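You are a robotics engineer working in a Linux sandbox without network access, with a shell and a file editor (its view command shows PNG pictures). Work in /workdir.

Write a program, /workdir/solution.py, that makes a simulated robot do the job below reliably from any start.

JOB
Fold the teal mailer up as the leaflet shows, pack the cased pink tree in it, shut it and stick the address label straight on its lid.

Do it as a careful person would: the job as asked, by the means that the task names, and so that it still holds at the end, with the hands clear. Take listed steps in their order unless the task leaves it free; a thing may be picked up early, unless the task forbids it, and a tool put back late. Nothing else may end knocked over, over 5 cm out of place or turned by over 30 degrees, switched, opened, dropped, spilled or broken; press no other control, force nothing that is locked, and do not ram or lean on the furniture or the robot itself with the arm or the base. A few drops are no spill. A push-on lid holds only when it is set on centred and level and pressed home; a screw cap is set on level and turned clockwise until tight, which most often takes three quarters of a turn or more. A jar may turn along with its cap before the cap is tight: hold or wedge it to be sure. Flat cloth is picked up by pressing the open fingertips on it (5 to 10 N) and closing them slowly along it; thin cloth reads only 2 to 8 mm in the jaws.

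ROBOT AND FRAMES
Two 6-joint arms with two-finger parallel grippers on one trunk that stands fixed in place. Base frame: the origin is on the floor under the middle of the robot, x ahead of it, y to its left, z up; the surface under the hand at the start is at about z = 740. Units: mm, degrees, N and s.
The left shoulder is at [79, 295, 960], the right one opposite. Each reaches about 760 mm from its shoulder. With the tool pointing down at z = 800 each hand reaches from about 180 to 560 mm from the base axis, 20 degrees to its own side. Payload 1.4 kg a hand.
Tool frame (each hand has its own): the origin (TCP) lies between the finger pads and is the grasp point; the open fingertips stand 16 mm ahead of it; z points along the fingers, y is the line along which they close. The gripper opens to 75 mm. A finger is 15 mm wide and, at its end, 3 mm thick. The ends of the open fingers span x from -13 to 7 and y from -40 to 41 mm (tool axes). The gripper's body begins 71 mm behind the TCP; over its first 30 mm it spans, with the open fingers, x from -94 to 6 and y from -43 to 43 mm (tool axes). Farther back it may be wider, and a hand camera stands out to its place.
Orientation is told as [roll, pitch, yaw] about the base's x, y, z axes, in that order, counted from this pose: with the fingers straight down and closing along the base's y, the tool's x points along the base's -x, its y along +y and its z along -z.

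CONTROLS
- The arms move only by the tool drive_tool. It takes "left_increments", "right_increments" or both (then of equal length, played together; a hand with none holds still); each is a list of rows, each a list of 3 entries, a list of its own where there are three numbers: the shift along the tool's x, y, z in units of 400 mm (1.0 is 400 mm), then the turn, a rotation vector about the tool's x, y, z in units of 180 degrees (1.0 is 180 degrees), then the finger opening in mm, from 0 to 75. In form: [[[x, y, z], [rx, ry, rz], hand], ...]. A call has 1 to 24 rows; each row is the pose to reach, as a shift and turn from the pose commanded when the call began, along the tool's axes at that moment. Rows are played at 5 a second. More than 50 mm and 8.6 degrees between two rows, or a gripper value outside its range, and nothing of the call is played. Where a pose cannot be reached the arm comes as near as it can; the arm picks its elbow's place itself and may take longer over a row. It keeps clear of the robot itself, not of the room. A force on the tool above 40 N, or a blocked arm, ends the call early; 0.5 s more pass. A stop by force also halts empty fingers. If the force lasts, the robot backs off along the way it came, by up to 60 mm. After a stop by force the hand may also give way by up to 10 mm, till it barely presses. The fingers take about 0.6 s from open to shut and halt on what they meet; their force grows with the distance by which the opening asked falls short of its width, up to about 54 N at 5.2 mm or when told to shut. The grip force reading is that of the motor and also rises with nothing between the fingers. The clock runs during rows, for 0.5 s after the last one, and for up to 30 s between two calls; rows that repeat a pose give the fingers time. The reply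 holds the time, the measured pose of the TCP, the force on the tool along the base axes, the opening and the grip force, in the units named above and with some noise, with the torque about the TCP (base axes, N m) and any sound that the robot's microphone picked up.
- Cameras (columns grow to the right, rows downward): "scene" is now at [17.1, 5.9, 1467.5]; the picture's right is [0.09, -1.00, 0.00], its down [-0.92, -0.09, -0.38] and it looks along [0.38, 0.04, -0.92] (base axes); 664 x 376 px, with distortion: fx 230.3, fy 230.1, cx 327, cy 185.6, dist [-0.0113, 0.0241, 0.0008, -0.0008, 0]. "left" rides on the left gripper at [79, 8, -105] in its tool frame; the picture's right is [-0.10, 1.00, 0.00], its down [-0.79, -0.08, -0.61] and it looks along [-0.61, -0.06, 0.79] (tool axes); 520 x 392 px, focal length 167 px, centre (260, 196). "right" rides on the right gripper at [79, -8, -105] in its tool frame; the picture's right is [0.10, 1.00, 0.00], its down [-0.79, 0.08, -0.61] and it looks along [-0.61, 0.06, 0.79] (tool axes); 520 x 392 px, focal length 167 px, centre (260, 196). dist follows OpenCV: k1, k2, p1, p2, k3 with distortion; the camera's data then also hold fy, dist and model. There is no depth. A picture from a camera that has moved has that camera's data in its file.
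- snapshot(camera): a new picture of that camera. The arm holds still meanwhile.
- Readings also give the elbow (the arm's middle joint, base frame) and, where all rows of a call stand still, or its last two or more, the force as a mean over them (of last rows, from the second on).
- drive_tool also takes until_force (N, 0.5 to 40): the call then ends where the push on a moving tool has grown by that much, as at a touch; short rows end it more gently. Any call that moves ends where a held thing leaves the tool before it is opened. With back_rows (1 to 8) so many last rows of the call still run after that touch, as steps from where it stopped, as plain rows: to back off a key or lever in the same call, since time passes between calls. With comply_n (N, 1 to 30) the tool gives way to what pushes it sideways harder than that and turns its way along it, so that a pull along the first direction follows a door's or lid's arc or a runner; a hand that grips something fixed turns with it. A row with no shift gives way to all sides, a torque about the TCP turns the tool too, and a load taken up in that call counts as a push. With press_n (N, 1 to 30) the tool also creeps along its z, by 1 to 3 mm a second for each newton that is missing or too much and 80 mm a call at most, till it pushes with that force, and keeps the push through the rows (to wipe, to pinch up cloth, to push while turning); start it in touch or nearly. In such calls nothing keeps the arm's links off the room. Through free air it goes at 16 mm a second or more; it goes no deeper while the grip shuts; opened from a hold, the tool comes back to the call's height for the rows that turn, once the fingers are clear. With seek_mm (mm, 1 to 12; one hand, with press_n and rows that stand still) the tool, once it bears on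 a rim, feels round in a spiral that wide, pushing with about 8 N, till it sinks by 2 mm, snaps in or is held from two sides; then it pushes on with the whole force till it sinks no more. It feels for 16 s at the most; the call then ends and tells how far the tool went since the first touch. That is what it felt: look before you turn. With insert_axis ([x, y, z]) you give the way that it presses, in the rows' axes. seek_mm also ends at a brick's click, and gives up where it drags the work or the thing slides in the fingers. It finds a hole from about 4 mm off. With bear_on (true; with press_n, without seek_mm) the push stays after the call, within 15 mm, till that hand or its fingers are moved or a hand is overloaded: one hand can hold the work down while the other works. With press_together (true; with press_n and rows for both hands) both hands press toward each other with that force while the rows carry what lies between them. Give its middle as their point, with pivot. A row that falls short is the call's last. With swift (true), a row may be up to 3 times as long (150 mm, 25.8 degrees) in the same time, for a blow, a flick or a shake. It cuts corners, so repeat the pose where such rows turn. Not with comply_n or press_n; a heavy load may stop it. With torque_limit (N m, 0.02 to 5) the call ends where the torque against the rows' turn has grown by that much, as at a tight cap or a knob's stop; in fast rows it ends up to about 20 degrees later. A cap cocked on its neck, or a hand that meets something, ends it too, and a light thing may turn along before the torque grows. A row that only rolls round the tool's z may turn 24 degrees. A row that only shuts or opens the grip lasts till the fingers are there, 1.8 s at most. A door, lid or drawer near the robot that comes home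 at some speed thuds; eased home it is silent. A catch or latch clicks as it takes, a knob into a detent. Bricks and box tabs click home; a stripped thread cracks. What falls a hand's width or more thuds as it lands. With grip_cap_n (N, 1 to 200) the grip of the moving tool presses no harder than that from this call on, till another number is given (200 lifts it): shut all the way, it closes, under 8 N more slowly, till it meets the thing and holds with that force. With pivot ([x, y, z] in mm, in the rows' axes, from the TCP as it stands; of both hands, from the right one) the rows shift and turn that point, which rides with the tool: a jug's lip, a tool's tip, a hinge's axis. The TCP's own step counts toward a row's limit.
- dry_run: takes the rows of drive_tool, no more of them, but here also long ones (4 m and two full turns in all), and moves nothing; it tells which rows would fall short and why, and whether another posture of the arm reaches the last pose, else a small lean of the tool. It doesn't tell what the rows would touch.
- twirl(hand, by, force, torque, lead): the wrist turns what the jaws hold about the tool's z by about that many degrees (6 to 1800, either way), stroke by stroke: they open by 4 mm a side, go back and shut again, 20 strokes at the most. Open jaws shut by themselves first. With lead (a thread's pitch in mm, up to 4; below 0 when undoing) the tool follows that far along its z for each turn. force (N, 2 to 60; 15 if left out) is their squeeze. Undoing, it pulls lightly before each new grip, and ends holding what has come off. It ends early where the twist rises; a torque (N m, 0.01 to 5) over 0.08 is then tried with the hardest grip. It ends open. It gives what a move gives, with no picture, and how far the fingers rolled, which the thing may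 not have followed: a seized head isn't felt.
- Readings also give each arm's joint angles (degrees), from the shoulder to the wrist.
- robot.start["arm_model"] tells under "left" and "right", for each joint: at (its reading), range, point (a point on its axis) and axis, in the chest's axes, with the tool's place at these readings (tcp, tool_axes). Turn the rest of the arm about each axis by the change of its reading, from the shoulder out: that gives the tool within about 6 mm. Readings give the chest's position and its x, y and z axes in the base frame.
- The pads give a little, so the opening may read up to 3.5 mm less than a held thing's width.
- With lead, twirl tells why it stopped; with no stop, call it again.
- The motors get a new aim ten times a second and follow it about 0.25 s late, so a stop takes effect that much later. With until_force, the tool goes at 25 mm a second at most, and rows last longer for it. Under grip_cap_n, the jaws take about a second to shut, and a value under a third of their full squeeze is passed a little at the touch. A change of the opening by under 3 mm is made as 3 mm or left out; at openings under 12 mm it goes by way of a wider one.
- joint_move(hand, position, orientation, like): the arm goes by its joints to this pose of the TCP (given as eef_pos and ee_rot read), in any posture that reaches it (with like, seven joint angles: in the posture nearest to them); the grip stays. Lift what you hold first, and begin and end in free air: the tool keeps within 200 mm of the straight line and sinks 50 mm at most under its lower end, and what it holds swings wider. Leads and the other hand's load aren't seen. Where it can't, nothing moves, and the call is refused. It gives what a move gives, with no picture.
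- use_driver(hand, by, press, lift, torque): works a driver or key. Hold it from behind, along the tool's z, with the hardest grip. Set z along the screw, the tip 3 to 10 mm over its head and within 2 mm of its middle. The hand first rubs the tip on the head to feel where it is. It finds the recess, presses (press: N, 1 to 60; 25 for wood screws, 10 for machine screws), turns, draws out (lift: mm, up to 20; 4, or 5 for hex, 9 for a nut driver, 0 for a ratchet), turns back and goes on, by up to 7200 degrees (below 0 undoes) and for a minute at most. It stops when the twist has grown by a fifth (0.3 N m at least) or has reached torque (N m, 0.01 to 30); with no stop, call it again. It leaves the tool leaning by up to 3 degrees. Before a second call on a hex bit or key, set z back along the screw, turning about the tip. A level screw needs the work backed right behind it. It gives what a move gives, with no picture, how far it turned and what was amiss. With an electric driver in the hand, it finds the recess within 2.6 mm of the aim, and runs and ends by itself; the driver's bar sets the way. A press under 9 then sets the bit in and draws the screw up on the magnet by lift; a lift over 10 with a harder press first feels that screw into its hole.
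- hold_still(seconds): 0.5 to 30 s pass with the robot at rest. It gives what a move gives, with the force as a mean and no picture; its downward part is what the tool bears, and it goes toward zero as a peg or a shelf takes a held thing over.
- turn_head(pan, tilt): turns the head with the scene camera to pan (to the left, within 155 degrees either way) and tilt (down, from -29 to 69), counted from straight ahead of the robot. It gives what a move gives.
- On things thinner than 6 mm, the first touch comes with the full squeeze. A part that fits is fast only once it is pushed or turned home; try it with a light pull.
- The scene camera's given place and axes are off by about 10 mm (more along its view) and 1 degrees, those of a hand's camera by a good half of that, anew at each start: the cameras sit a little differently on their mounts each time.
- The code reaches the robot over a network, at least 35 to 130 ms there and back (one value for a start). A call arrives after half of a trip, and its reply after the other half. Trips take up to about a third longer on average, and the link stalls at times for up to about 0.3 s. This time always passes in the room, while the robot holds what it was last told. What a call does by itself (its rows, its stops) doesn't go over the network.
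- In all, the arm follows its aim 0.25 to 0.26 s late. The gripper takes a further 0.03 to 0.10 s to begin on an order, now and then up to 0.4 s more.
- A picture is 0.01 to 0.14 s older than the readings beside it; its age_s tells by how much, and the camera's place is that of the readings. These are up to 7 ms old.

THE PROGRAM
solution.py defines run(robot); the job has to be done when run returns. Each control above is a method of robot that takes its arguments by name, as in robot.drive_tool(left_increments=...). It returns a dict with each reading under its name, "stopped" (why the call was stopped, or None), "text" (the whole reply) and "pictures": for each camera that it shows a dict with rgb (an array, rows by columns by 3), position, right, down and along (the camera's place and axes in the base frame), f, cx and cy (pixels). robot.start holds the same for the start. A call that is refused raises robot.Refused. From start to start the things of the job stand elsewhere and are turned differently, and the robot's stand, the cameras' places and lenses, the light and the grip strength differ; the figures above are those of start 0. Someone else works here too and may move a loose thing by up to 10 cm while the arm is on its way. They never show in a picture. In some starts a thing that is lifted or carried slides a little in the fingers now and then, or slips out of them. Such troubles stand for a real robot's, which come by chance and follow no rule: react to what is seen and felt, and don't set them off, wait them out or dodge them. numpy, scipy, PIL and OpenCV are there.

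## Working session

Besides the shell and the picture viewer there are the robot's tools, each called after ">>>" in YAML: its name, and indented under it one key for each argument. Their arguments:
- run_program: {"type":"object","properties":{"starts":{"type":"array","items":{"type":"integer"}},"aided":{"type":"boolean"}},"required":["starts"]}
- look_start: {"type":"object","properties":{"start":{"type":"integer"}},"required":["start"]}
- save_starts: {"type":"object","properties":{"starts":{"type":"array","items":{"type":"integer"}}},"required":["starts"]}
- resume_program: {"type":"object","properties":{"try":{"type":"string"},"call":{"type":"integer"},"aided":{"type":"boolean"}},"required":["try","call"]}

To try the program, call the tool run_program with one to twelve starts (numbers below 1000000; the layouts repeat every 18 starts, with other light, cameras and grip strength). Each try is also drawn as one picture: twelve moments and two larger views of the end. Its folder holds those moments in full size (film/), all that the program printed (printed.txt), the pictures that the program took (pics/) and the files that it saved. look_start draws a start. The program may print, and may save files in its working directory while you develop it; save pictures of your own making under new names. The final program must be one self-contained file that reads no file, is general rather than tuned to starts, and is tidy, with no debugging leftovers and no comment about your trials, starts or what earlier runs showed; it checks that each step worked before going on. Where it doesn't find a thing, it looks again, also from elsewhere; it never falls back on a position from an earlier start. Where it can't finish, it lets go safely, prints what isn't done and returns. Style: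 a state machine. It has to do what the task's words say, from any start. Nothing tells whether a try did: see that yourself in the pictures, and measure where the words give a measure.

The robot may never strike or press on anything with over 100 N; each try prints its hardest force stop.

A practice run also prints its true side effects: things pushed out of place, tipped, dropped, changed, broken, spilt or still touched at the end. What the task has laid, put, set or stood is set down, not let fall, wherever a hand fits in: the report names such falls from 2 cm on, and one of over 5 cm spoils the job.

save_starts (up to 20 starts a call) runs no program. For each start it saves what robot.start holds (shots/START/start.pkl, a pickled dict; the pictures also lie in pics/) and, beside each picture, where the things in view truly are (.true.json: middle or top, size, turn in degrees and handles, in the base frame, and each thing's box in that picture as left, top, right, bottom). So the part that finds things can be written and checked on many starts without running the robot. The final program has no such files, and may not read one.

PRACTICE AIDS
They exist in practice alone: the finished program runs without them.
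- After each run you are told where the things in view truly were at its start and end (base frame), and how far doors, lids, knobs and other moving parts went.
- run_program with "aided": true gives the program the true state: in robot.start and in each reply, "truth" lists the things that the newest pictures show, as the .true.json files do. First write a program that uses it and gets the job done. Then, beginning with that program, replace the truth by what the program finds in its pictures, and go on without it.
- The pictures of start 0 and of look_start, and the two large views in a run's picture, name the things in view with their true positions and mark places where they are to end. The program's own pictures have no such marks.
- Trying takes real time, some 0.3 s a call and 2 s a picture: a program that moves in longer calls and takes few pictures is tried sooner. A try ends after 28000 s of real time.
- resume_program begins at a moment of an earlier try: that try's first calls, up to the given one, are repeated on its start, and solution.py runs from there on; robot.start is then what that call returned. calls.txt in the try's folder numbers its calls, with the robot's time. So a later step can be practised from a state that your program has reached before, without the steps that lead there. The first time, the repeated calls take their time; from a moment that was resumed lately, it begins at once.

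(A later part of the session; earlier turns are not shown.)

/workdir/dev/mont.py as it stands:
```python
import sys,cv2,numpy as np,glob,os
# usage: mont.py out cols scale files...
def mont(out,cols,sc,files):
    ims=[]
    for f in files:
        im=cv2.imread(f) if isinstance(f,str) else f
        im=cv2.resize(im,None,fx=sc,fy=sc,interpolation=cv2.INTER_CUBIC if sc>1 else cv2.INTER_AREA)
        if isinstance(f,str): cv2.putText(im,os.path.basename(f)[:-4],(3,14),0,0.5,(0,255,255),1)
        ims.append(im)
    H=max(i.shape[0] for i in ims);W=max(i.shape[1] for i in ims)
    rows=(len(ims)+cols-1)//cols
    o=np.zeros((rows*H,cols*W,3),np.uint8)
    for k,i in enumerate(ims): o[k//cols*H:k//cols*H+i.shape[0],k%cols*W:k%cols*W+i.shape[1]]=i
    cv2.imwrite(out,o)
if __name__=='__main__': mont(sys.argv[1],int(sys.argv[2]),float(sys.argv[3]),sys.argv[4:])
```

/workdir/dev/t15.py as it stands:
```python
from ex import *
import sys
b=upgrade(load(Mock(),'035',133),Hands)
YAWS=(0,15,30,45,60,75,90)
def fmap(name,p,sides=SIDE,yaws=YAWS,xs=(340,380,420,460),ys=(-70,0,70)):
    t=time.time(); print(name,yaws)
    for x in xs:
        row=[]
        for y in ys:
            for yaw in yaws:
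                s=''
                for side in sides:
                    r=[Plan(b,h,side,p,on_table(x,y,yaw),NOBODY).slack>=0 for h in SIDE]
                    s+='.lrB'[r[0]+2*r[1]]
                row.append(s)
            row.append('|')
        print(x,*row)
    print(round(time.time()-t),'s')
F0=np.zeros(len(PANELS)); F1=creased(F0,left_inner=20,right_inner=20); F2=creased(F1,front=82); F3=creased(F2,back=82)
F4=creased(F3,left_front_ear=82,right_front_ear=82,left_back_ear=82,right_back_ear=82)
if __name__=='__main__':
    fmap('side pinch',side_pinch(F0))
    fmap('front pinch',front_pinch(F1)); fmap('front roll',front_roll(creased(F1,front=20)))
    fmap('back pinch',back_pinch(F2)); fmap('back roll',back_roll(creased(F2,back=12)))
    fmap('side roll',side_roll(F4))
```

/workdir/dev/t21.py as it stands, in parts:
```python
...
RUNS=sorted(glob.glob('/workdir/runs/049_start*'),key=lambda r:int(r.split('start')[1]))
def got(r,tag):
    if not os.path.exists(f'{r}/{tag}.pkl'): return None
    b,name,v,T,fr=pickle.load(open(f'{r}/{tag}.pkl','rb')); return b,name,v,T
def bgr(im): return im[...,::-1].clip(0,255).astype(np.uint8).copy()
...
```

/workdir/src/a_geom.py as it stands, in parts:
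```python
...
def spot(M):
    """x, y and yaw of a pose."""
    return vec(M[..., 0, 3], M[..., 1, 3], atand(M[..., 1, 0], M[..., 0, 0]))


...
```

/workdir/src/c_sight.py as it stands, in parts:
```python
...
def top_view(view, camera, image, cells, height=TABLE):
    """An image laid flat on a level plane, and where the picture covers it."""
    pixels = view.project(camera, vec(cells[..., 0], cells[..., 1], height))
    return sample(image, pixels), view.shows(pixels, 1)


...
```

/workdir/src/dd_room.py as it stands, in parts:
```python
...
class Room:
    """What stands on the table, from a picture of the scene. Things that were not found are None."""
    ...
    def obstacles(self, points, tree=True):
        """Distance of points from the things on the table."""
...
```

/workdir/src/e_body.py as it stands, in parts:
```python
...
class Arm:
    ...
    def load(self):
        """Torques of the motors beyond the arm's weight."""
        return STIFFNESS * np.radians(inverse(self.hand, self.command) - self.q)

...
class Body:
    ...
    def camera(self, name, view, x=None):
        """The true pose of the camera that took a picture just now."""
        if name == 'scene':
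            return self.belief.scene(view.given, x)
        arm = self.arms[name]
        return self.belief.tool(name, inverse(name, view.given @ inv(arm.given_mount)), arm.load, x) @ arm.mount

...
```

```bash
cd /workdir; cat src/dd_room.py; cat dev/h.py dev/ex.py dev/x6.py dev/t21.py dev/t23.py dev/m.sh
```

```text
from functools import cached_property
from scipy import ndimage
from d_belief import *

# ---------------------------------------------------------------------------
# The other things on the table
# ---------------------------------------------------------------------------

CASE = np.array([100.0, 52.0, 41.0])
LABEL, LABEL_HEIGHT = np.array([86.0, 56.0]), 75.0


def grid(*axes):
    return vec(*[g.ravel() for g in np.meshgrid(*axes, indexing='ij')])


def outline(half_x, half_y, z, count=8):
    t = np.linspace(-0.9, 0.9, count)
    return np.vstack([grid(t * half_x, (-half_y, half_y), [z]), grid((-half_x, half_x), t * half_y, [z])])


class Tints:
    """Maps of how much each pixel of a picture has of a quality."""

    def __init__(self, view):
        self.view = view
        self.red, self.green, self.blue = np.moveaxis(view.rgb / np.maximum(view.light, 25)[..., None], 2, 0)

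    @cached_property
    def pink(self):
        return np.clip(np.minimum(4 * (self.red - self.green), 8 * (self.blue - self.green) + 0.8), 0, 1)

    @cached_property
    def brown(self):
        return np.clip(np.minimum(3 * (self.red - self.blue) - 0.3, 8 * (self.green - self.blue)), 0, 1)

    @cached_property
    def teal(self):
        return np.clip(4 * (np.minimum(self.green, self.blue) - self.red) - 0.4, 0, 1)

    @cached_property
    def gaudy(self):
        """Coloured, but neither teal nor green."""
        return np.clip(5 * (np.maximum(self.red, self.blue - 0.2) - np.minimum(self.green, self.blue)) - 0.8, 0, 1)

    @cached_property
    def bright(self):
        """The logarithm of the brightness; teal does not count as dark."""
        return np.log(self.view.light + 1.5 * np.maximum(self.view.teal - 8, 0) + 10)

    @cached_property
    def line(self):
        """Darker than both its sides."""
        around = cv2.morphologyEx(self.view.light, cv2.MORPH_CLOSE, np.ones((7, 7), np.uint8))
        return np.clip(2 * (1 - self.view.light / np.maximum(around, 20)), 0, 1)


class Pattern:
    """How a thing looks: parts of (tint, weight, points in its frame), and the score that makes it sure."""

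    def __init__(self, enough, *parts):
        self.enough, self.parts = enough, parts

    def score(self, tints, camera, poses):
        total = 0
        for tint, weight, points in self.parts:
            pixels = tints.view.project(camera, carry(poses, points))
            values = ndimage.map_coordinates(getattr(tints, tint), pixels.T[::-1], order=1, mode='nearest')
            total = total + weight * values.mean(0) - (~tints.view.shows(pixels, 0)).mean(-1) * 0.3
        return total

    def find(self, tints, camera, spots, step=(8, 8, 10)):
        """The best pose on the table near any of the spots (x, y, yaw), or None."""
        if not len(spots):
            return None
        scores = np.concatenate([self.score(tints, camera, on_table(*part.T))
                                 for part in np.array_split(spots, 1 + len(spots) // 5000)])
        best = spots[np.argsort(scores)[-12:]]
        around = grid(*3 * [(0, -1, 1)]) * step
        for scale in np.repeat((0.5, 0.25, 0.12, 0.05), 3):
            tries = best[:, None] + scale * around
            scores = self.score(tints, camera, on_table(*tries.reshape(-1, 3).T)).reshape(len(best), -1)
            best = tries[np.arange(len(best)), scores.argmax(1)]
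        self.last = scores.max()
        return on_table(*best[scores.max(1).argmax()]) if scores.max() > self.enough else None


def label_edges(reach):
    return [('bright', 0.5, outline(*(LABEL / 2 - reach), LABEL_HEIGHT)),
            ('bright', -0.5, outline(*(LABEL / 2 + reach), LABEL_HEIGHT))]


TREE = Pattern(1.0, ('pink', 0.8, grid((14, 24, 34), (-10, 0, 10), [24])),
               ('brown', 0.8, grid((-37, -31), (-10, 0, 10), [22])), ('line', 1.2, outline(48.5, 24.5, 3, 12)),
               ('gaudy', -1.5, outline(62, 40, 20)), ('gaudy', -0.7, grid((-15, -5), (-14, 14), [22])))
FEEDER = Pattern(0.6, *label_edges(4), ('bright', 0.5, grid((-30, 0, 30), (-15, 15), [LABEL_HEIGHT])),
                 ('bright', -0.25, grid((58, 88), (-45, 0, 45), [LABEL_HEIGHT])),
                 ('bright', -0.25, grid((0, 30), (-45, 45), [LABEL_HEIGHT])),
                 ('teal', -1, outline(55, 40, LABEL_HEIGHT)))
LEAFLET = Pattern(0.6, ('bright', 1, grid([5], np.linspace(-200, 200, 21), [3])),
                  ('bright', -1, grid([-6], np.linspace(-200, 200, 21), [0])),
                  ('teal', 0.4, grid((30, 40), (90, 105, 120), [45])),
                  ('teal', 0.4, grid((25, 45), (-65, -85, -140), [45])),
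                  ('teal', -2, grid((-5, 5), np.linspace(-200, 200, 21), [3])),
                  ('teal', -1, grid((30, 40), (-190, -20, 20, 190), [45])))


def block(pose, low, high):
    """The planes that bound a box."""
    return np.c_[np.vstack([np.eye(3), -np.eye(3)]), np.r_[-np.array(high), low]] @ inv(pose)


def find_tree(view, camera):
    tints, cells = Tints(view), grid(np.arange(150, 800, 7.0), np.arange(-450, 560, 7.0), [TABLE + 24])
    pixels = view.project(camera, cells)
    seen = view.shows(pixels) & (apply(inv(camera), cells)[:, 2] > 20)
    crowns = cells[seen & (sample(cv2.blur(tints.pink, (5, 5)), pixels[None])[0] > 0.3), None]
    yaws = np.arange(0, 360, 10)
    return TREE.find(tints, camera, vec(crowns[..., 0] - 24 * cosd(yaws), crowns[..., 1] - 24 * sind(yaws),
                                        yaws).reshape(-1, 3))


class Room:
    """What stands on the table, from a picture of the scene. Things that were not found are None."""

    CELL = 4.0

    def __init__(self, view, camera):
        tints = Tints(view)
        self.tree = find_tree(view, camera)
        self.feeder = FEEDER.find(tints, camera, grid(np.arange(220, 760, 10.0), np.arange(-520, 520, 10.0),
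                                                      np.arange(-60, 61, 15)))
        self.leaflet = LEAFLET.find(tints, camera, grid(np.arange(520, 860, 6.0), np.arange(-240, 241, 20.0),
                                                        np.arange(-30, 31, 2)), (6, 20, 2))
        xs, ys = np.arange(0, 900, self.CELL), np.arange(-800, 800, self.CELL)
        cells = grid(xs, ys, [TABLE]).reshape(len(xs), len(ys), 3)
        brown, teal, gaudy = (top_view(view, camera, image, cells)[0] for image in (tints.brown, tints.teal, tints.gaudy))
        middle = (abs(cells[..., 1]) < 300) & (teal < 0.3)
        floor = ((brown > 0.3) & middle).sum(1) > 0.6 * middle.sum(1)
        self.edge = max([185.0, *xs[floor & (xs < 450)]])
        clutter = (gaudy > 0.3) & (cells[..., 0] > self.edge + 8) & (cells[..., 0] < 760)
        if self.tree is not None:
            clutter &= (abs(apply(inv(self.tree), cells)[..., :2]) > CASE[:2] / 2 + 22).any(-1)
        low = ndimage.binary_opening(ndimage.binary_closing(clutter, np.ones((2, 2))), np.ones((5, 5)))
        tall = ndimage.binary_opening(clutter & (brown > 0.3), np.ones((16, 12)))
        self.clutter = [(self.CELL * ndimage.distance_transform_edt(~mask) - 4, TABLE + height)
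                        for mask, height in ((low, 68), (tall, 220)) if mask.any()]

    def obstacles(self, points, tree=True):
        """Distance of points from the things on the table."""
        bodies = []
        if self.feeder is not None:
            bodies += [block(self.feeder, (-22, -60, 0), (102, 60, 77)), block(self.feeder, (-45, -30, 68), (0, 30, 77))]
        if self.leaflet is not None:
            bodies.append(block(self.leaflet @ spin(0, 33, 0), (-3, -230, -99), (300, 230, 420)))
        if tree and self.tree is not None:
            bodies.append(block(self.tree, (-52, -28, 0), (52, 28, 42)))
        result = np.full(points.shape[:-1], 999.0)
        for planes in bodies:
            result = np.minimum(result, (points @ planes[:, :3].T + planes[:, 3]).max(-1))
        for field, top in self.clutter:
            i, j = np.moveaxis(np.clip(np.rint((points[..., :2] + (0, 800)) / self.CELL).astype(int), 0,
                                       np.array(field.shape) - 1), -1, 0)
            result = np.minimum(result, np.hypot(np.maximum(field[i, j], 0), np.maximum(points[..., 2] - top, 0)))
        return result

    def distance(self, points):
        return np.minimum(self.obstacles(points), points[..., 2] - TABLE)
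"development harness: logging, checkpoints, truth"
import sys,pickle,os,time,glob,copy; sys.path[:0]=['/workdir/src','/workdir/dev']
from e_body import *
import e_body
np.set_printoptions(precision=1,suppress=True,linewidth=220)
class Logged:
    def __init__(s,robot,n=0): s.r=robot; s.n=n; s.start=robot.start; s.Refused=robot.Refused; s.truth={}; s.last=robot.start; s.note(robot.start); s.t0=time.time(); s.fresh=[]
    def note(s,r):
        s.fresh=[t['name'] for t in r.get('truth',[])]
        for t in r.get('truth',[]): s.truth[t['name']]=t
    def __getattr__(s,k):
        f=getattr(s.r,k)
        def g(**a):
            s.n+=1; r=f(**a); s.note(r)
            if 'time_s' in r: s.last=r
            for l in r['text'].split('\n'):
                if any(w in l for w in('reach','sound','heard','click','thud')): print('  !!',s.n,l[:200])
            if r.get('stopped'): print('  STOP',s.n,r['stopped'])
            return r
        return g
def short(n): return n.replace('teal mailer ','').replace('left ','L').replace('right ','R').replace(' wall','').replace('wall ','').replace(' flap','').replace('lid wing','wing').replace('front ear','fear').replace('back ear','bear')
def tr(b,tag=''):
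    R=b.robot; T=R.truth; B=b.belief
    est={short(p.name):a for p,a in zip(PANELS,B.folds)}
    tru={short(n):(t['now'],n in R.fresh) for n,t in T.items() if 'now' in t}
    s=' '.join(f"{n} {tru[n][0]:.0f}/{a:.0f}" if tru.get(n,(0,0))[1] else f"{n} ?/{a:.0f}" for n,a in est.items() if max(abs(tru[n][0]) if tru.get(n,(0,0))[1] else 0,abs(a))>2.5)
    m=T.get('teal mailer') if 'teal mailer' in R.fresh else None
    print(R.n,tag,'|',s,'|',(f"box {m['centre']} {wrap(m['yaw']+90):.0f} tilt {m['tilt']}" if m else ''),'est',spot(B.box))
def tip(b,h,tag='',at=TIP):
    M=inv(b.belief.box)@b.tool(h); A=inv(b.belief.box)@b.aim(h); r=b.robot.last
    print(b.robot.n,tag,h[0],'tip',apply(M,at),'err',apply(M,at)-apply(A,at),'F',np.array(r.get(h+'_mean force',r[h+'_ft_force'])),'gap',r[h+'_finger_gap'],r[h+'_grasp_force'])
def draw(view,fit,z=1):
    im=cv2.resize(view.rgb[...,::-1].clip(0,255).astype(np.uint8),None,fx=z,fy=z,interpolation=cv2.INTER_CUBIC)
    if fit.rims:
        for u,g in zip(fit.rims.pixels,fit.agrees): cv2.circle(im,tuple(int(v) for v in (u+.5)*z),1 if z>1 else 0,(0,255,255) if g else (0,0,255),-1)
    return im
_look=Body.look
def look(s,name,view=None):
    R=s.robot
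    if not isinstance(R,Logged): return _look(s,name,view)
    view=view or s.snapshot(name)
    if getattr(R.r,'mock',0) is True: return NoFit()
    s.robot=None; pickle.dump((s,name,view,R.truth,R.fresh),open(f'fit{R.n:03d}.pkl','wb')); s.robot=R
    f=_look(s,name,view)
    cv2.imwrite(f'fit{R.n:03d}_{name}.jpg',draw(view,f,2))
    if VERB[0] or f.share<.6: print('   fit',R.n,name,f'{f.share:.2f}',f.agrees.sum())
    if VERB[0]: tr(s)
    return f
VERB=[1]
Body.look=look
def mark(b,tag=''):
    R=b.robot; b.robot=None; pickle.dump(b,open(f'ck{R.n}.pkl','wb')); b.robot=R; print('## mark',R.n,tag,f"t={R.last.get('time_s',0):.0f} real={time.time()-R.t0:.0f}")
def load(robot,run,n):
    f=glob.glob(f'/workdir/runs/{run}*/ck{n}.pkl')+glob.glob(f'/workdir/runs/{run}*/fit{n:03d}.pkl'); b=pickle.load(open(f[0],'rb'))
    if isinstance(b,tuple): b=b[0]
    b.robot=Logged(robot,n); return b
Arm.contact=TIP
class Refused(Exception): pass
class Mock:
    "perfectly tracking robot without pictures"
    Refused=Refused; mock=True
    def __init__(s): s.start=pickle.load(open('/workdir/shots/8/start.pkl','rb')); s.t=0; s.rows=[]; s.b=None; s.cmd={h:Arm(h,s.start).command for h in SIDE}; s.gap={h:75 for h in SIDE}
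    def reply(s):
        r={'time_s':s.t,'stopped':None,'text':''}
        for h in SIDE:
            M=s.cmd[h]
            if s.b and norm(s.b.arms[h].force)>0: M=forward(h,s.b.arms[h].goal)
            r.update({h+'_eef_pos':M[:3,3],h+'_ee_rot':Rotation.from_matrix((M@DOWN)[:3,:3]).as_euler('xyz',degrees=True),h+'_finger_gap':max(s.gap[h],2.2),h+'_ft_force':[0,0,0],h+'_grasp_force':0})
        return r
    def hold_still(s,seconds): s.t+=seconds; return s.reply()
    def turn_head(s,**k): return s.reply()
    def snapshot(s,camera):
        p=dict(s.start['pictures'][camera])
        if camera in SIDE:
            C=s.cmd[camera]@Arm(camera,s.start).given_mount; p.update(position=C[:3,3],right=C[:3,0],down=C[:3,1],along=C[:3,2])
        return {'pictures':{camera:p},'text':''}
    def drive_tool(s,**k):
        for h in SIDE:
            R=k.get(h+'_increments')
            if not R: continue
            assert len(R)<=24
            M=np.array([s.cmd[h]@shift(np.array(r[0])*400)@spin(np.array(r[1])*180) for r in R]); q=inverse(h,M)
            c,rad=arm_balls(h,q,np.array([r[2] for r in R])); d=((c@PLATE[:,:3].T+PLATE[:,3]).max(-1)-rad).min()
            if s.b:
                cl=s.b.clearance(h,s.b.arms[h].goal,R[-1][2])
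                if cl[1]<-2 or cl[3]<-8: print('  MOCK clear',h,cl)
            if joint_margin(q).min()<1.5 or d<3: print('  MOCK limit',h,joint_margin(q).min().round(1),'plate',d.round(1),q[joint_margin(q).argmin()])
            s.cmd[h]=M[-1]; s.gap[h]=R[-1][2]
        s.t+=.2*len(R or k.get('left_increments'))+.5; return s.reply()
class NoFit:
    share=1.;good=True;agrees=np.ones(99,bool);rims=None;change=np.zeros(23);gain=np.zeros((59,23));prior=spread=np.eye(23)
    def support(s,n): return 50,50
_load=load
def load(robot,run,n):
    b=_load(robot,run,n)
    if getattr(robot,'mock',0) is True: robot.b=b; robot.cmd={h:b.arms[h].command for h in SIDE}
    return b
def sol(mod): open('/workdir/solution.py','w').write(f"import sys; sys.path.insert(0,'/workdir/dev')\nfrom {mod} import run\n")
def upgrade(b,cls): b.__class__=cls; return b
def snap(b,tag=''): b.snapshot('scene'); tr(b,tag)
from h import *
from g_paths import *
BN=['fing']*FINGERS+['body']*16+['motor']+['wrist']*3+['brack']*4+['cam']+['upper']*5+['fore']*5+['link']*3
def why(b,hand,p,box,others,ways=None,passing=(),side=None):
    side=side or hand
    q=b.belief.joints(hand,box@MIRROR[side]@p.poses@MIRROR[side])
    for w in ([None] if p.free else range(q.shape[1]) if ways is None else ways):
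        out=[]
        for i in range(len(q)):
            qq=q[i,ways[i] if p.free else w]; m=np.minimum(qq-Q_MIN,Q_MAX-qq); m[2]=min(m[2],(qq[2]-FOREARM_RISE-12)/2)
            c,r=b.belief.balls(hand,qq,p.gaps[i]); card=card_distance(box@folded(p.folds[i][SAME_SIDE[side]]),c); card[SAME_SIDE[side][p.touching],:FINGERS]=99
            for st in passing: card=np.minimum(card,card_distance(box@folded(st),c))
            sp=np.stack([card.min(0),*b.distances(c,others)])-r-ROOM_NEEDED; k,j=np.unravel_index(sp.argmin(),sp.shape)
            if m.min()<4: out.append(f'{i}:J{m.argmin()+1}={qq[m.argmin()]:.0f}')
            elif sp.min()<0: out.append(f"{i}:{BN[j]}-{[short(PANELS[card[:,j].argmin()].name),'room','plate','other'][k]}{sp.min():.0f}")
        print('  way',w,*out)
def ypr(M):
    R=(M@DOWN)[...,:3,:3]; return Rotation.from_matrix(R).as_euler('ZXY',degrees=True)[...,[0,2,1]]
def wrench(b,h,point):
    "force and moment that the tool exerts at a point, from the joints' deflection"
    a=b.arms[h]; L=levers(h,a.q,apply(forward(h,a.q),point)); L2=[levers(h,a.q,apply(forward(h,a.q),point)+1000*e)-L for e in np.eye(3)]
    ax=np.stack([L2[1][:,2],L2[2][:,0],L2[0][:,1]],1)
    return np.linalg.solve(np.c_[L,ax],a.load)
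def st(b,h,tag='',at=None):
    at=b.arms[h].contact if at is None else at; I=inv(b.belief.box); M=I@b.tool(h); A=I@b.aim(h); w=wrench(b,h,at); R=I[:3,:3]
    print(b.robot.n,tag,h[0],apply(M,at),'err',apply(M,at)-apply(A,at),rotvec(M@inv(A)),'F',R@w[:3],'M',(R@w[3:]*100).round(),'gap',b.arms[h].opening,b.robot.last[h+'_grasp_force'])
def plan(b,h,p,box=None,others=None,passing=(),side=None):
    box=b.belief.box if box is None else box; others=others or b.balls(OTHER[h])
    pl=Plan(b,h,side or h,p,box,others,passing); print('plan',h,side or '',f'slack {pl.slack:.1f} cost {pl.cost:.1f}',ypr(pl.local[[1,-1]]).round().tolist() if pl.cost<1e6 else '')
    if pl.slack<0 and np.ndim(box)==2: why(b,h,p,box,others,(pl.ways if p.free else pl.ways[:1]) if pl.cost<1e6 else [0],passing,side)
    return pl
from h_hands import *
def drag(b,W):
    S=spot(b.belief.box); t=np.linspace(0,1,2+int(norm((np.array(W)-S)*(1,1,2.2))/35))[:,None]; B=on_table(*(S+t*(np.array(W)-S)).T); BB=np.r_[B[:1],B]
    P=[]; o=NOBODY
    for h in SIDE:
        P.append(plan(b,h,hold_path(b.folds(h),[(0,115,CARD)],('left outer','left top'),7,35,len(B)),BB,o)); o=P[0].balls()
    b.drag(P,B[1:]); snap(b,'dragged')
    for h in SIDE: b.park(h)
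    b.look('scene'); tr(b)
def holder(b,h,p,pts=((-20,115,CARD),(20,115,CARD),(0,135,CARD)),touch=('left outer','left top')):
    o=OTHER[h]; pl=plan(b,h,p,others=NOBODY)
    balls=tuple(np.concatenate(x) for x in zip(*pl.balls()[::2]))
    return pl,plan(b,o,hold_path(b.folds(o),pts,touch),others=balls,passing=[f[SAME_SIDE[h]] for f in p.folds[1::2]])
_lag=Hands.lag
def lag(s,h,d):
    r=_lag(s,h,d)
    if VERB[0]>1 and not getattr(s.robot.r,'mock',0) is True: s.snapshot('scene'); tr(s,f'lag {r[0]:.1f} push {norm(s.arms[h].force):.1f}')
    return r
Hands.lag=lag
def after(b,h,slide=3,**folds):
    for n,(a,s) in folds.items(): b.belief.expect_fold(n.replace('_',' '),a,s)
    b.belief.expect_box(None,slide,slide*.6)
    for k in h.split(): b.park(k)
    b.look('scene'); tr(b)
_play=Body.play
WATCH=[]
def play(s,tracks,*a,**k):
    r=_play(s,tracks,*a,**k)
    if WATCH and not getattr(s.robot.r,'mock',0) is True:
        for h in tracks: st(s,h)
        for c in WATCH:
            if c in ('scene',*SIDE): s.snapshot(c); tr(s) if c==WATCH[-1] and VERB[0]>1 else 0
    return r
Body.play=play
from ex import *
import json
def truth_of(robot):
    T={t['name']:t for t in robot.start['truth']}
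    return T
def keep(b,name,tag):
    v=b.snapshot(name); R=b.robot; b.robot=None; pickle.dump((b,name,v,R.truth,R.fresh),open(f'{tag}.pkl','wb')); b.robot=R; return v
def run(robot):
    b=Hands(Logged(robot)); VERB[0]=0; T=b.robot.truth
    for h,s in SIDE.items():
        b.travel(h,posed((420,250*s,1020),pitch=-45)); shots=[]
        for g in (0,40,75):
            b.grip(h,g); shots.append((b.snapshot(h),b.arms[h].opening))
        b.arms[h].mount,sh=fit_mount(b.arms[h].given_mount,shots)
        if sh<.8: print('mount',sh)
        b.park(h)
    v=keep(b,'scene','scene0'); sc,W=find_blank(v,v.given,lambda p:p[:,0]<185); b.belief.expect_box(W); b.look('scene',v)
    c=apply(b.belief.box,(30,0,0))
    for h,s in SIDE.items():
        for x,y,z,yaw,pitch,roll in ((20,60,150,-20,-10,0),(-20,60,110,-80,-15,20),(0,30,100,-80,-15,-25),(20,40,90,30,-10,-20),(30,0,80,-20,-30,25),(-40,90,90,-120,0,0)):
            M=posed(c+(x,s*y,z),s*yaw,pitch,s*roll)
            q=b.belief.joints(h,M)
            if joint_margin(q)<5 or b.clearance(h,q,75).min()<10: continue
            b.travel(h,M); b.look(h)
        b.park(h)
    keep(b,'scene','scene1'); mark(b)
    for h,n,dy in (('left','cased pink tree',0),('right','address label',90)):
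        t=T[n]; P=np.array(t['centre'])
        for k,z in enumerate((150,75)):
            M=np.array([posed(P+(0,0,z),t['yaw']+dy+f,p,r) for f in (0,180) for p in (0,-15,15,-30,30,-45) for r in (0,-15,15,-30,30)])
            q=b.belief.joints(h,M); ok=(joint_margin(q)>5)&(b.clearance(h,q,75).min(-1)>8)
            if not ok.any(): print('none',n,z); continue
            b.travel(h,M[np.argmax(ok*(2-M[:,2,2]))]); keep(b,h,f'{h}{k}')
        b.park(h)
from ex import *
from mont import mont
RUNS=sorted(glob.glob('/workdir/runs/049_start*'),key=lambda r:int(r.split('start')[1]))
def got(r,tag):
    if not os.path.exists(f'{r}/{tag}.pkl'): return None
    b,name,v,T,fr=pickle.load(open(f'{r}/{tag}.pkl','rb')); return b,name,v,T
def bgr(im): return im[...,::-1].clip(0,255).astype(np.uint8).copy()
if __name__=='__main__':
    ims=[]
    for r in RUNS:
        b,name,v,T=got(r,'scene1'); cam=b.camera(name,v)
        X,Y=np.meshgrid(np.arange(860,100,-2.),np.arange(560,-440,-2.),indexing='ij')
        im,_=top_view(v,cam,v.rgb,vec(X,Y)); im=bgr(im); cv2.putText(im,r.split('start')[1],(5,20),0,.7,(0,0,255),2); ims.append(im)
    mont('/workdir/w/a.png',4,1,ims)
    ims=[]
    for r in RUNS[:6]:
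        for tag in ('left0','left1','right0','right1'):
            g=got(r,tag); ims.append(bgr(g[2].rgb)[:300,40:480] if g else np.zeros((300,440,3),np.uint8))
    mont('/workdir/w/b.png',4,1,ims)
from t21 import *
b,name,v,T=got(RUNS[8],'scene1'); b.room=Room(v,b.camera(name,v))
F0=np.zeros(len(PANELS)); F1=creased(F0,left_inner=20,right_inner=20); F2=creased(F1,front=82); F3=creased(F2,back=82)
F4=creased(F3,left_front_ear=82,right_front_ear=82,left_back_ear=82,right_back_ear=82)
B=on_table(*grid(np.arange(300,440,20),np.arange(-60,120,20),np.arange(-40,41,10)).T)
for n,f in (('side',lambda:side_pinch(F0)),('front',lambda:front_pinch(F1)),('broll',lambda:back_roll(creased(F2,back=12),90)),('ear',lambda:ear_poke(F3,'back')),('sroll',lambda:side_roll(F4))):
    t=time.time(); p=f(); t1=time.time(); L=p.leeway(b,'left','left',B); t2=time.time(); pl=Plan(b,'left','left',p,B[L.argmax()],NOBODY)
    print(n,f'{t1-t:.2f} {t2-t1:.2f} {time.time()-t2:.2f}',(p.slack>=0).sum(1)[[0,-1]],(L>2).sum(),len(B),L.max(),spot(B[L.argmax()]),pl.slack,pl.cost)
#!/bin/bash
# run a module on the mock robot and make it the program
mkdir -p /tmp/mock; cd /tmp/mock; python3 -c "
import sys; sys.path.insert(0,'/workdir/dev')
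import h,$1
h.sol('$1'); $1.run(h.Mock()); print('mock ok')" 2>&1 | ${2:-grep -v -E "tip|est"} | tail -${3:-15}
```

View /workdir/start0/pics/000_scene.png

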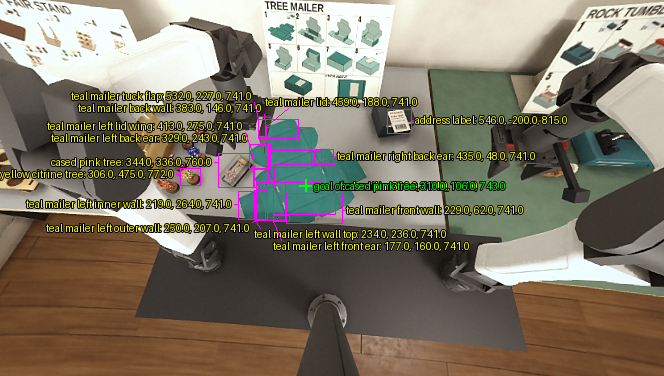

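```bash
cd /workdir; ls runs | tail -15; ls runs/047*; cat dev/x5.py dev/x4.py dev/x3.py dev/t19.py; python3 - <<'E'
import json
t=json.load(open('shots/8/pics/000_scene.true.json')) if __import__('os').path.exists('shots/8/pics/000_scene.true.json') else None
import glob; print(glob.glob('shots/8/*'),glob.glob('shots/8/pics/*'))
if t:
    for x in (t if isinstance(t,list) else t.get('things',t)): print(x)
E
```

```text
044_start8
045_start8
046_start8
047_start8
048_start8
049_start0
049_start1
049_start11
049_start12
049_start14
049_start15
049_start16
049_start3
049_start5
049_start7
calls.txt
ck175.pkl
ck192.pkl
ck212.pkl
film
film.png
fit136.pkl
fit136_left.jpg
fit155.pkl
fit155_scene.jpg
fit158.pkl
fit158_left.jpg
fit175.pkl
fit175_scene.jpg
fit178.pkl
fit178_left.jpg
fit192.pkl
fit192_scene.jpg
fit195.pkl
fit195_left.jpg
fit212.pkl
fit212_scene.jpg
pics
printed.txt
solution.py
from ex import *
def box(b):
    b.snapshot('scene'); m=b.robot.truth['teal mailer']; return np.r_[m['centre'][:2],m['yaw']+90]
def run(robot):
    b=upgrade(load(robot,'031',78),Hands); VERB[0]=0; B=b.belief; h='left'; off=spot(B.box)-box(b)
    for y0,N,d,pace,o in ((0,7,-1,10,(0,0,0)),(0,7,1,10,(0,-25,-15)),(115,7,-1,10,(-30,-30,-10)),(115,7,1,2,(-30,-30,-10)),(115,15,-1,10,(0,0,0)),(0,15,1,10,(0,-25,0))):
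        S=box(b); B.expect_box(on_table(*(S+off))); at=HEEL if o[1]<0 else TIP
        P=lambda y,z=0:B.box@posed((0,y0+y,CARD+z),*o,at)
        b.travel(h,P(0,15),0); b.go(h,P(0),at=at); b.bear(h,N); t0=apply(b.tool(h),at); out=[]
        for y in (25,50):
            b.go(h,P(d*y),force=pressing(N)+(0,.45*N*d,0),pace=pace,rest=1); out+=['tip',(apply(b.tool(h),at)-t0)[:2],'box',box(b)-S]
        b.let_go(h); print(y0,N,d,pace,o,*out,'end',box(b)-S)
from ex import *
def run(robot):
    b=upgrade(load(robot,'047',212),Hands); VERB[0]=2; B=b.belief; h='left'
    for k in range(2):
        for last in (138,125,110,95,80):
            p=back_roll(b.folds(h),last)
            if Plan(b,h,h,p,B.box,NOBODY).slack>=0: break
        print('last',last)
        pl,ho=holder(b,h,p)
        b.hold(ho); b.roll(pl,lever=58); b.let_go(ho.hand)
        after(b,'left right',4,back=(rest_angle(last),8),lid=(3,5),left_wing=(5,8)); mark(b,'back')
from h import *
from x1 import park
def run(robot):
    b=load(robot,'027',59); VERB[0]=0; h='left'; n='left inner'
    b.belief.expect_fold(n,18,2); b.belief.expect_fold('left top',0,1)
    def P(a,r=35,dz=0): return b.belief.box@shift(-8,153,1.3+dz)@spin(a,0,0)@posed((0,r,0),0,-25,-90)
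    b.travel(h,P(33,65,-10),30); b.look(h); tr(b)
    b.go(h,P(33),rest=1); tip(b,h); b.grip(h,0,grip_cap_n=25,rest=5); tip(b,h); b.snapshot('scene'); tr(b)
    a0=33
    for dwell in (0,30,60,120):
        t=time.time()
        b.go(h,[P(a) for a in np.linspace(a0,140,12)],force=(0,0,-2),rest=1); tip(b,h); b.snapshot('scene'); tr(b,'top')
        if dwell: b.wait(dwell)
        b.go(h,[P(a) for a in np.linspace(140,88,6)]); b.grip(h,30); b.snapshot('scene'); tr(b,f'dwell {dwell} real {time.time()-t:.0f}'); a0=88
        b.grip(h,0,rest=5)
    b.grip(h,30); b.wait(60); b.snapshot('scene'); tr(b,'later')
    b.go(h,P(88,90)); mark(b)
from t15 import *
def broll(folds,last):
    pitch,bend=choices((-5,-15,-25,-35,-45,-55,-65,-75,-85,-95),(0,12,25,40))
    def stage(angle,back_off,gap):
        state=creased(folds,back=angle)
        wing=nudge(vec(0,0,0,bend*np.clip((90-angle)/60,0,1),0,0),(0,76.5,CARD/2))
        hold=posed((186,100,CARD/2),-90,pitch,-90)@shift(0,0,-back_off)
        return frame_of('lid',state)@wing@hold,gap,state
    rest=folds[INDEX['back']]
    return Path([stage(rest,50,36)]+[stage(a,0,3) for a in np.linspace(rest,last,7)]+[stage(.62*last,50,36)],('left wing','lid','tuck'),bias=bend/10)
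def bpoke(folds,Y):
    def stage(angle,away):
        state=creased(folds,back=angle); M=frame_of('back',state)
        return poking(apply(M,(108,Y,-away)),M[:3,2]),0,state
    rest=folds[INDEX['back']]
    return Path([stage(rest,10)]+[stage(a,0) for a in np.linspace(rest,138,6)],free=True)
def clamp(folds,s=5):
    along,pitch=choices((-60,-30,0,30,60),(-5,-15,-25,-35,-45))
    def stage(roll,gap,wall): return posed(vec(-59+s,along,CARD+1),-90,pitch,-roll,finger_corner(1,gap)),gap,creased(folds,front=wall)
    return Path([stage(-12,64,24),stage(-12,5,76),stage(20,3,110),stage(48,3,138)],('bottom','front','left front ear','right front ear'),press=6)
K=dict(xs=(300,330,360,390,420),yaws=(-15,0,15,30,45,60,75),sides=['left'])
if __name__=='__main__':
    fmap('clamp',clamp(F1),**K)
    for last in (70,100): fmap(f'back roll 1st {last}',broll(creased(F1,back=18),last),**K)
    fmap('back roll 2nd',broll(creased(F1,back=55),138),**K)
    fmap('back roll all',broll(creased(F1,back=18),138),**K)
    K['ys']=(0,); fmap('back poke',bpoke(creased(F1,back=58),70),**K)
['shots/8/start.pkl', 'shots/8/pics'] ['shots/8/pics/000_scene.png', 'shots/8/pics/000_left.json', 'shots/8/pics/000_left.png', 'shots/8/pics/000_scene.json', 'shots/8/pics/000_scene.true.json', 'shots/8/pics/000_right.true.json', 'shots/8/pics/000_right.png', 'shots/8/pics/000_left.true.json', 'shots/8/pics/000_right.json']
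{'name': 'teal mailer', 'centre': [401.0, 14.0, 741.0], 'size': [176.0, 118.0, 3.0], 'yaw': -96.0, 'tilt': 0, 'foot_top_z': [740.0, 743.0], 'box': [301, 140, 365, 182]}
{'name': 'cased pink tree', 'centre': [578.0, 191.0, 760.0], 'size': [100.0, 52.0, 41.0], 'yaw': 142.0, 'tilt': 0, 'foot_top_z': [740.0, 781.0], 'box': [262, 90, 296, 125]}
{'name': 'teal mailer inside', 'top': [405.0, 14.0, 743.0], 'size': [132.0, 91.0], 'yaw': -96.0}
{'name': 'address label', 'centre': [566.0, -280.0, 815.0], 'size': [56.0, 86.0, 0.0], 'yaw': -73.0, 'tilt': 0, 'foot_top_z': [814.0, 816.0], 'box': [421, 88, 451, 115]}
{'name': 'orange carnelian tree', 'centre': [371.0, 485.0, 772.0], 'size': [42.0, 42.0, 63.0], 'yaw': -90.0, 'tilt': 0, 'foot_top_z': [740.0, 803.0], 'box': [158, 151, 182, 172]}
{'name': 'yellow citrine tree', 'centre': [406.0, 425.0, 772.0], 'size': [42.0, 42.0, 63.0], 'yaw': -90.0, 'tilt': 0, 'foot_top_z': [740.0, 803.0], 'box': [183, 141, 204, 162]}
{'name': 'purple amethyst tree', 'centre': [451.0, 485.0, 772.0], 'size': [42.0, 42.0, 63.0], 'yaw': -90.0, 'tilt': 0, 'foot_top_z': [740.0, 803.0], 'box': [165, 127, 188, 148]}
{'name': 'blue sodalite tree', 'centre': [486.0, 425.0, 772.0], 'size': [42.0, 42.0, 63.0], 'yaw': -90.0, 'tilt': 0, 'foot_top_z': [740.0, 803.0], 'box': [188, 118, 209, 138]}
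{'name': 'stepped side', 'centre': [483.0, 551.0, 850.0], 'size': [6.0, 192.0, 209.0], 'yaw': -90.0, 'tilt': 0, 'foot_top_z': [746.0, 955.0], 'box': [120, 55, 168, 158]}
{'name': 'stepped side', 'centre': [483.0, 599.0, 850.0], 'size': [6.0, 192.0, 209.0], 'yaw': -90.0, 'tilt': 0, 'foot_top_z': [746.0, 955.0], 'box': [100, 53, 147, 158]}
{'name': 'slotted block', 'centre': [484.0, 575.0, 750.0], 'size': [80.0, 185.0, 20.0], 'yaw': -90.0, 'tilt': 0, 'foot_top_z': [740.0, 760.0], 'box': [133, 106, 175, 160]}
{'name': 'green aventurine tree', 'centre': [536.0, 485.0, 772.0], 'size': [42.0, 42.0, 63.0], 'yaw': -90.0, 'tilt': 0, 'foot_top_z': [740.0, 803.0], 'box': [172, 103, 193, 125]}
{'name': 'new roller', 'centre': [531.0, -750.0, 766.0], 'size': [152.0, 29.0, 29.0], 'yaw': -90.0, 'tilt': 0, 'foot_top_z': [751.0, 780.0], 'box': [564, 119, 610, 127]}
{'name': 'roller cradle', 'centre': [531.0, -745.0, 752.0], 'size': [100.0, 44.0, 25.0], 'yaw': -90.0, 'tilt': 0, 'foot_top_z': [740.0, 765.0], 'box': [563, 116, 610, 134]}
{'name': 'red garnet tree', 'centre': [571.0, 425.0, 772.0], 'size': [42.0, 42.0, 63.0], 'yaw': -90.0, 'tilt': 0, 'foot_top_z': [740.0, 803.0], 'box': [195, 95, 214, 116]}
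{'name': 'teal mailer left inner wall', 'centre': [421.0, 195.0, 741.0], 'handles': [[423.0, 215.0, 741.0]], 'moves': 'turns', 'axis': [0.99, -0.11, 0.0], 'pivot': [418.0, 166.0, 741.0], 'now': 0.0, 'shut_open': [90.0, 0.0], 'box': [261, 137, 287, 171]}
```

```bash
cd /workdir/dev; cat > t24.py <<'E'
from t21 import *
ims=[]
for r in RUNS:
    b,name,v,T=got(r,'scene1'); cam=b.camera(name,v); R=Room(v,cam)
    X,Y=np.meshgrid(np.arange(860,60,-3.),np.arange(700,-700,-3.),indexing='ij')
    im,_=top_view(v,cam,v.rgb,vec(X,Y)); im=bgr(im); cv2.putText(im,r.split('start')[1],(5,20),0,.7,(0,0,255),2)
    d=R.obstacles(vec(X,Y,TABLE+20)); im[abs(d)<2.5]=(0,0,255); im[abs(X-R.edge)<2]=(255,0,0)
    im[((X%100<3)&(Y%100<3))]=(0,255,255); im[(X%100<3)&(abs(Y)<5)]=(255,0,255)
    ims.append(im); print(r[-7:],'box',spot(b.belief.box),'tree',spot(R.tree),'feeder',spot(R.feeder),'leaf',spot(R.leaflet),R.edge)
mont('/workdir/w/a.png',3,1,ims)
E
python3 t24.py
```

```text
_start0 box [303.  114.3  30.1] tree [335.7 347.4 152.1] feeder [ 547.6 -184.    15.7] leaf [678.3  93.6   1.5] 185.0
_start1 box [471.   19.6 -49.7] tree [370.3 322.6 135.5] feeder [ 345.  -279.6   -6.1] leaf [706.5 -85.    2. ] 208.0
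_start3 box [268.7  51.9 -12.7] tree [502.  257.3 -69.5] feeder [ 442.  -251.6   -5.1] leaf [659.9 115.   -2.3] 185.0
_start5 box [351.4   5.2 -17.6] tree [ 567.6  177.7 -118.5] feeder [ 571.6 -324.6   19.2] leaf [705.2  -7.4   0.8] 216.0
_start7 box [ 448.6  150.3 -100.3] tree [ 412.   351.  -178.7] feeder [ 320.6 -289.     8.2] leaf [681.2  43.6   1.5] 185.0
start11 box [420.8 -26.9   2.6] tree [678.4 284.8  73.5] feeder [ 626.4 -271.8  -11.8] leaf [767.6  16.   -0.1] 316.0
start12 box [367.1 134.9 -16.1] tree [ 385.6  401.6 -164.3] feeder [ 381.6 -202.   -12.1] leaf [678.6 156.4  -0.1] 185.0
start14 box [ 471.   -25.8 -172.5] tree [433.7 279.  -33. ] feeder [ 593.  -277.   -33.7] leaf [ 763.6 -107.6    1.9] 260.0
start15 box [234.5  83.9 -13.5] tree [443.6 269.4 -39.9] feeder [ 385.4 -265.6   -1.8] leaf [616.5  37.6   1.2] 185.0
start16 box [426.5   6.2 125.5] tree [249.6 313.1 -96. ] feeder [ 498.4 -268.     6.3] leaf [631.7  21.    2.4] 185.0
```

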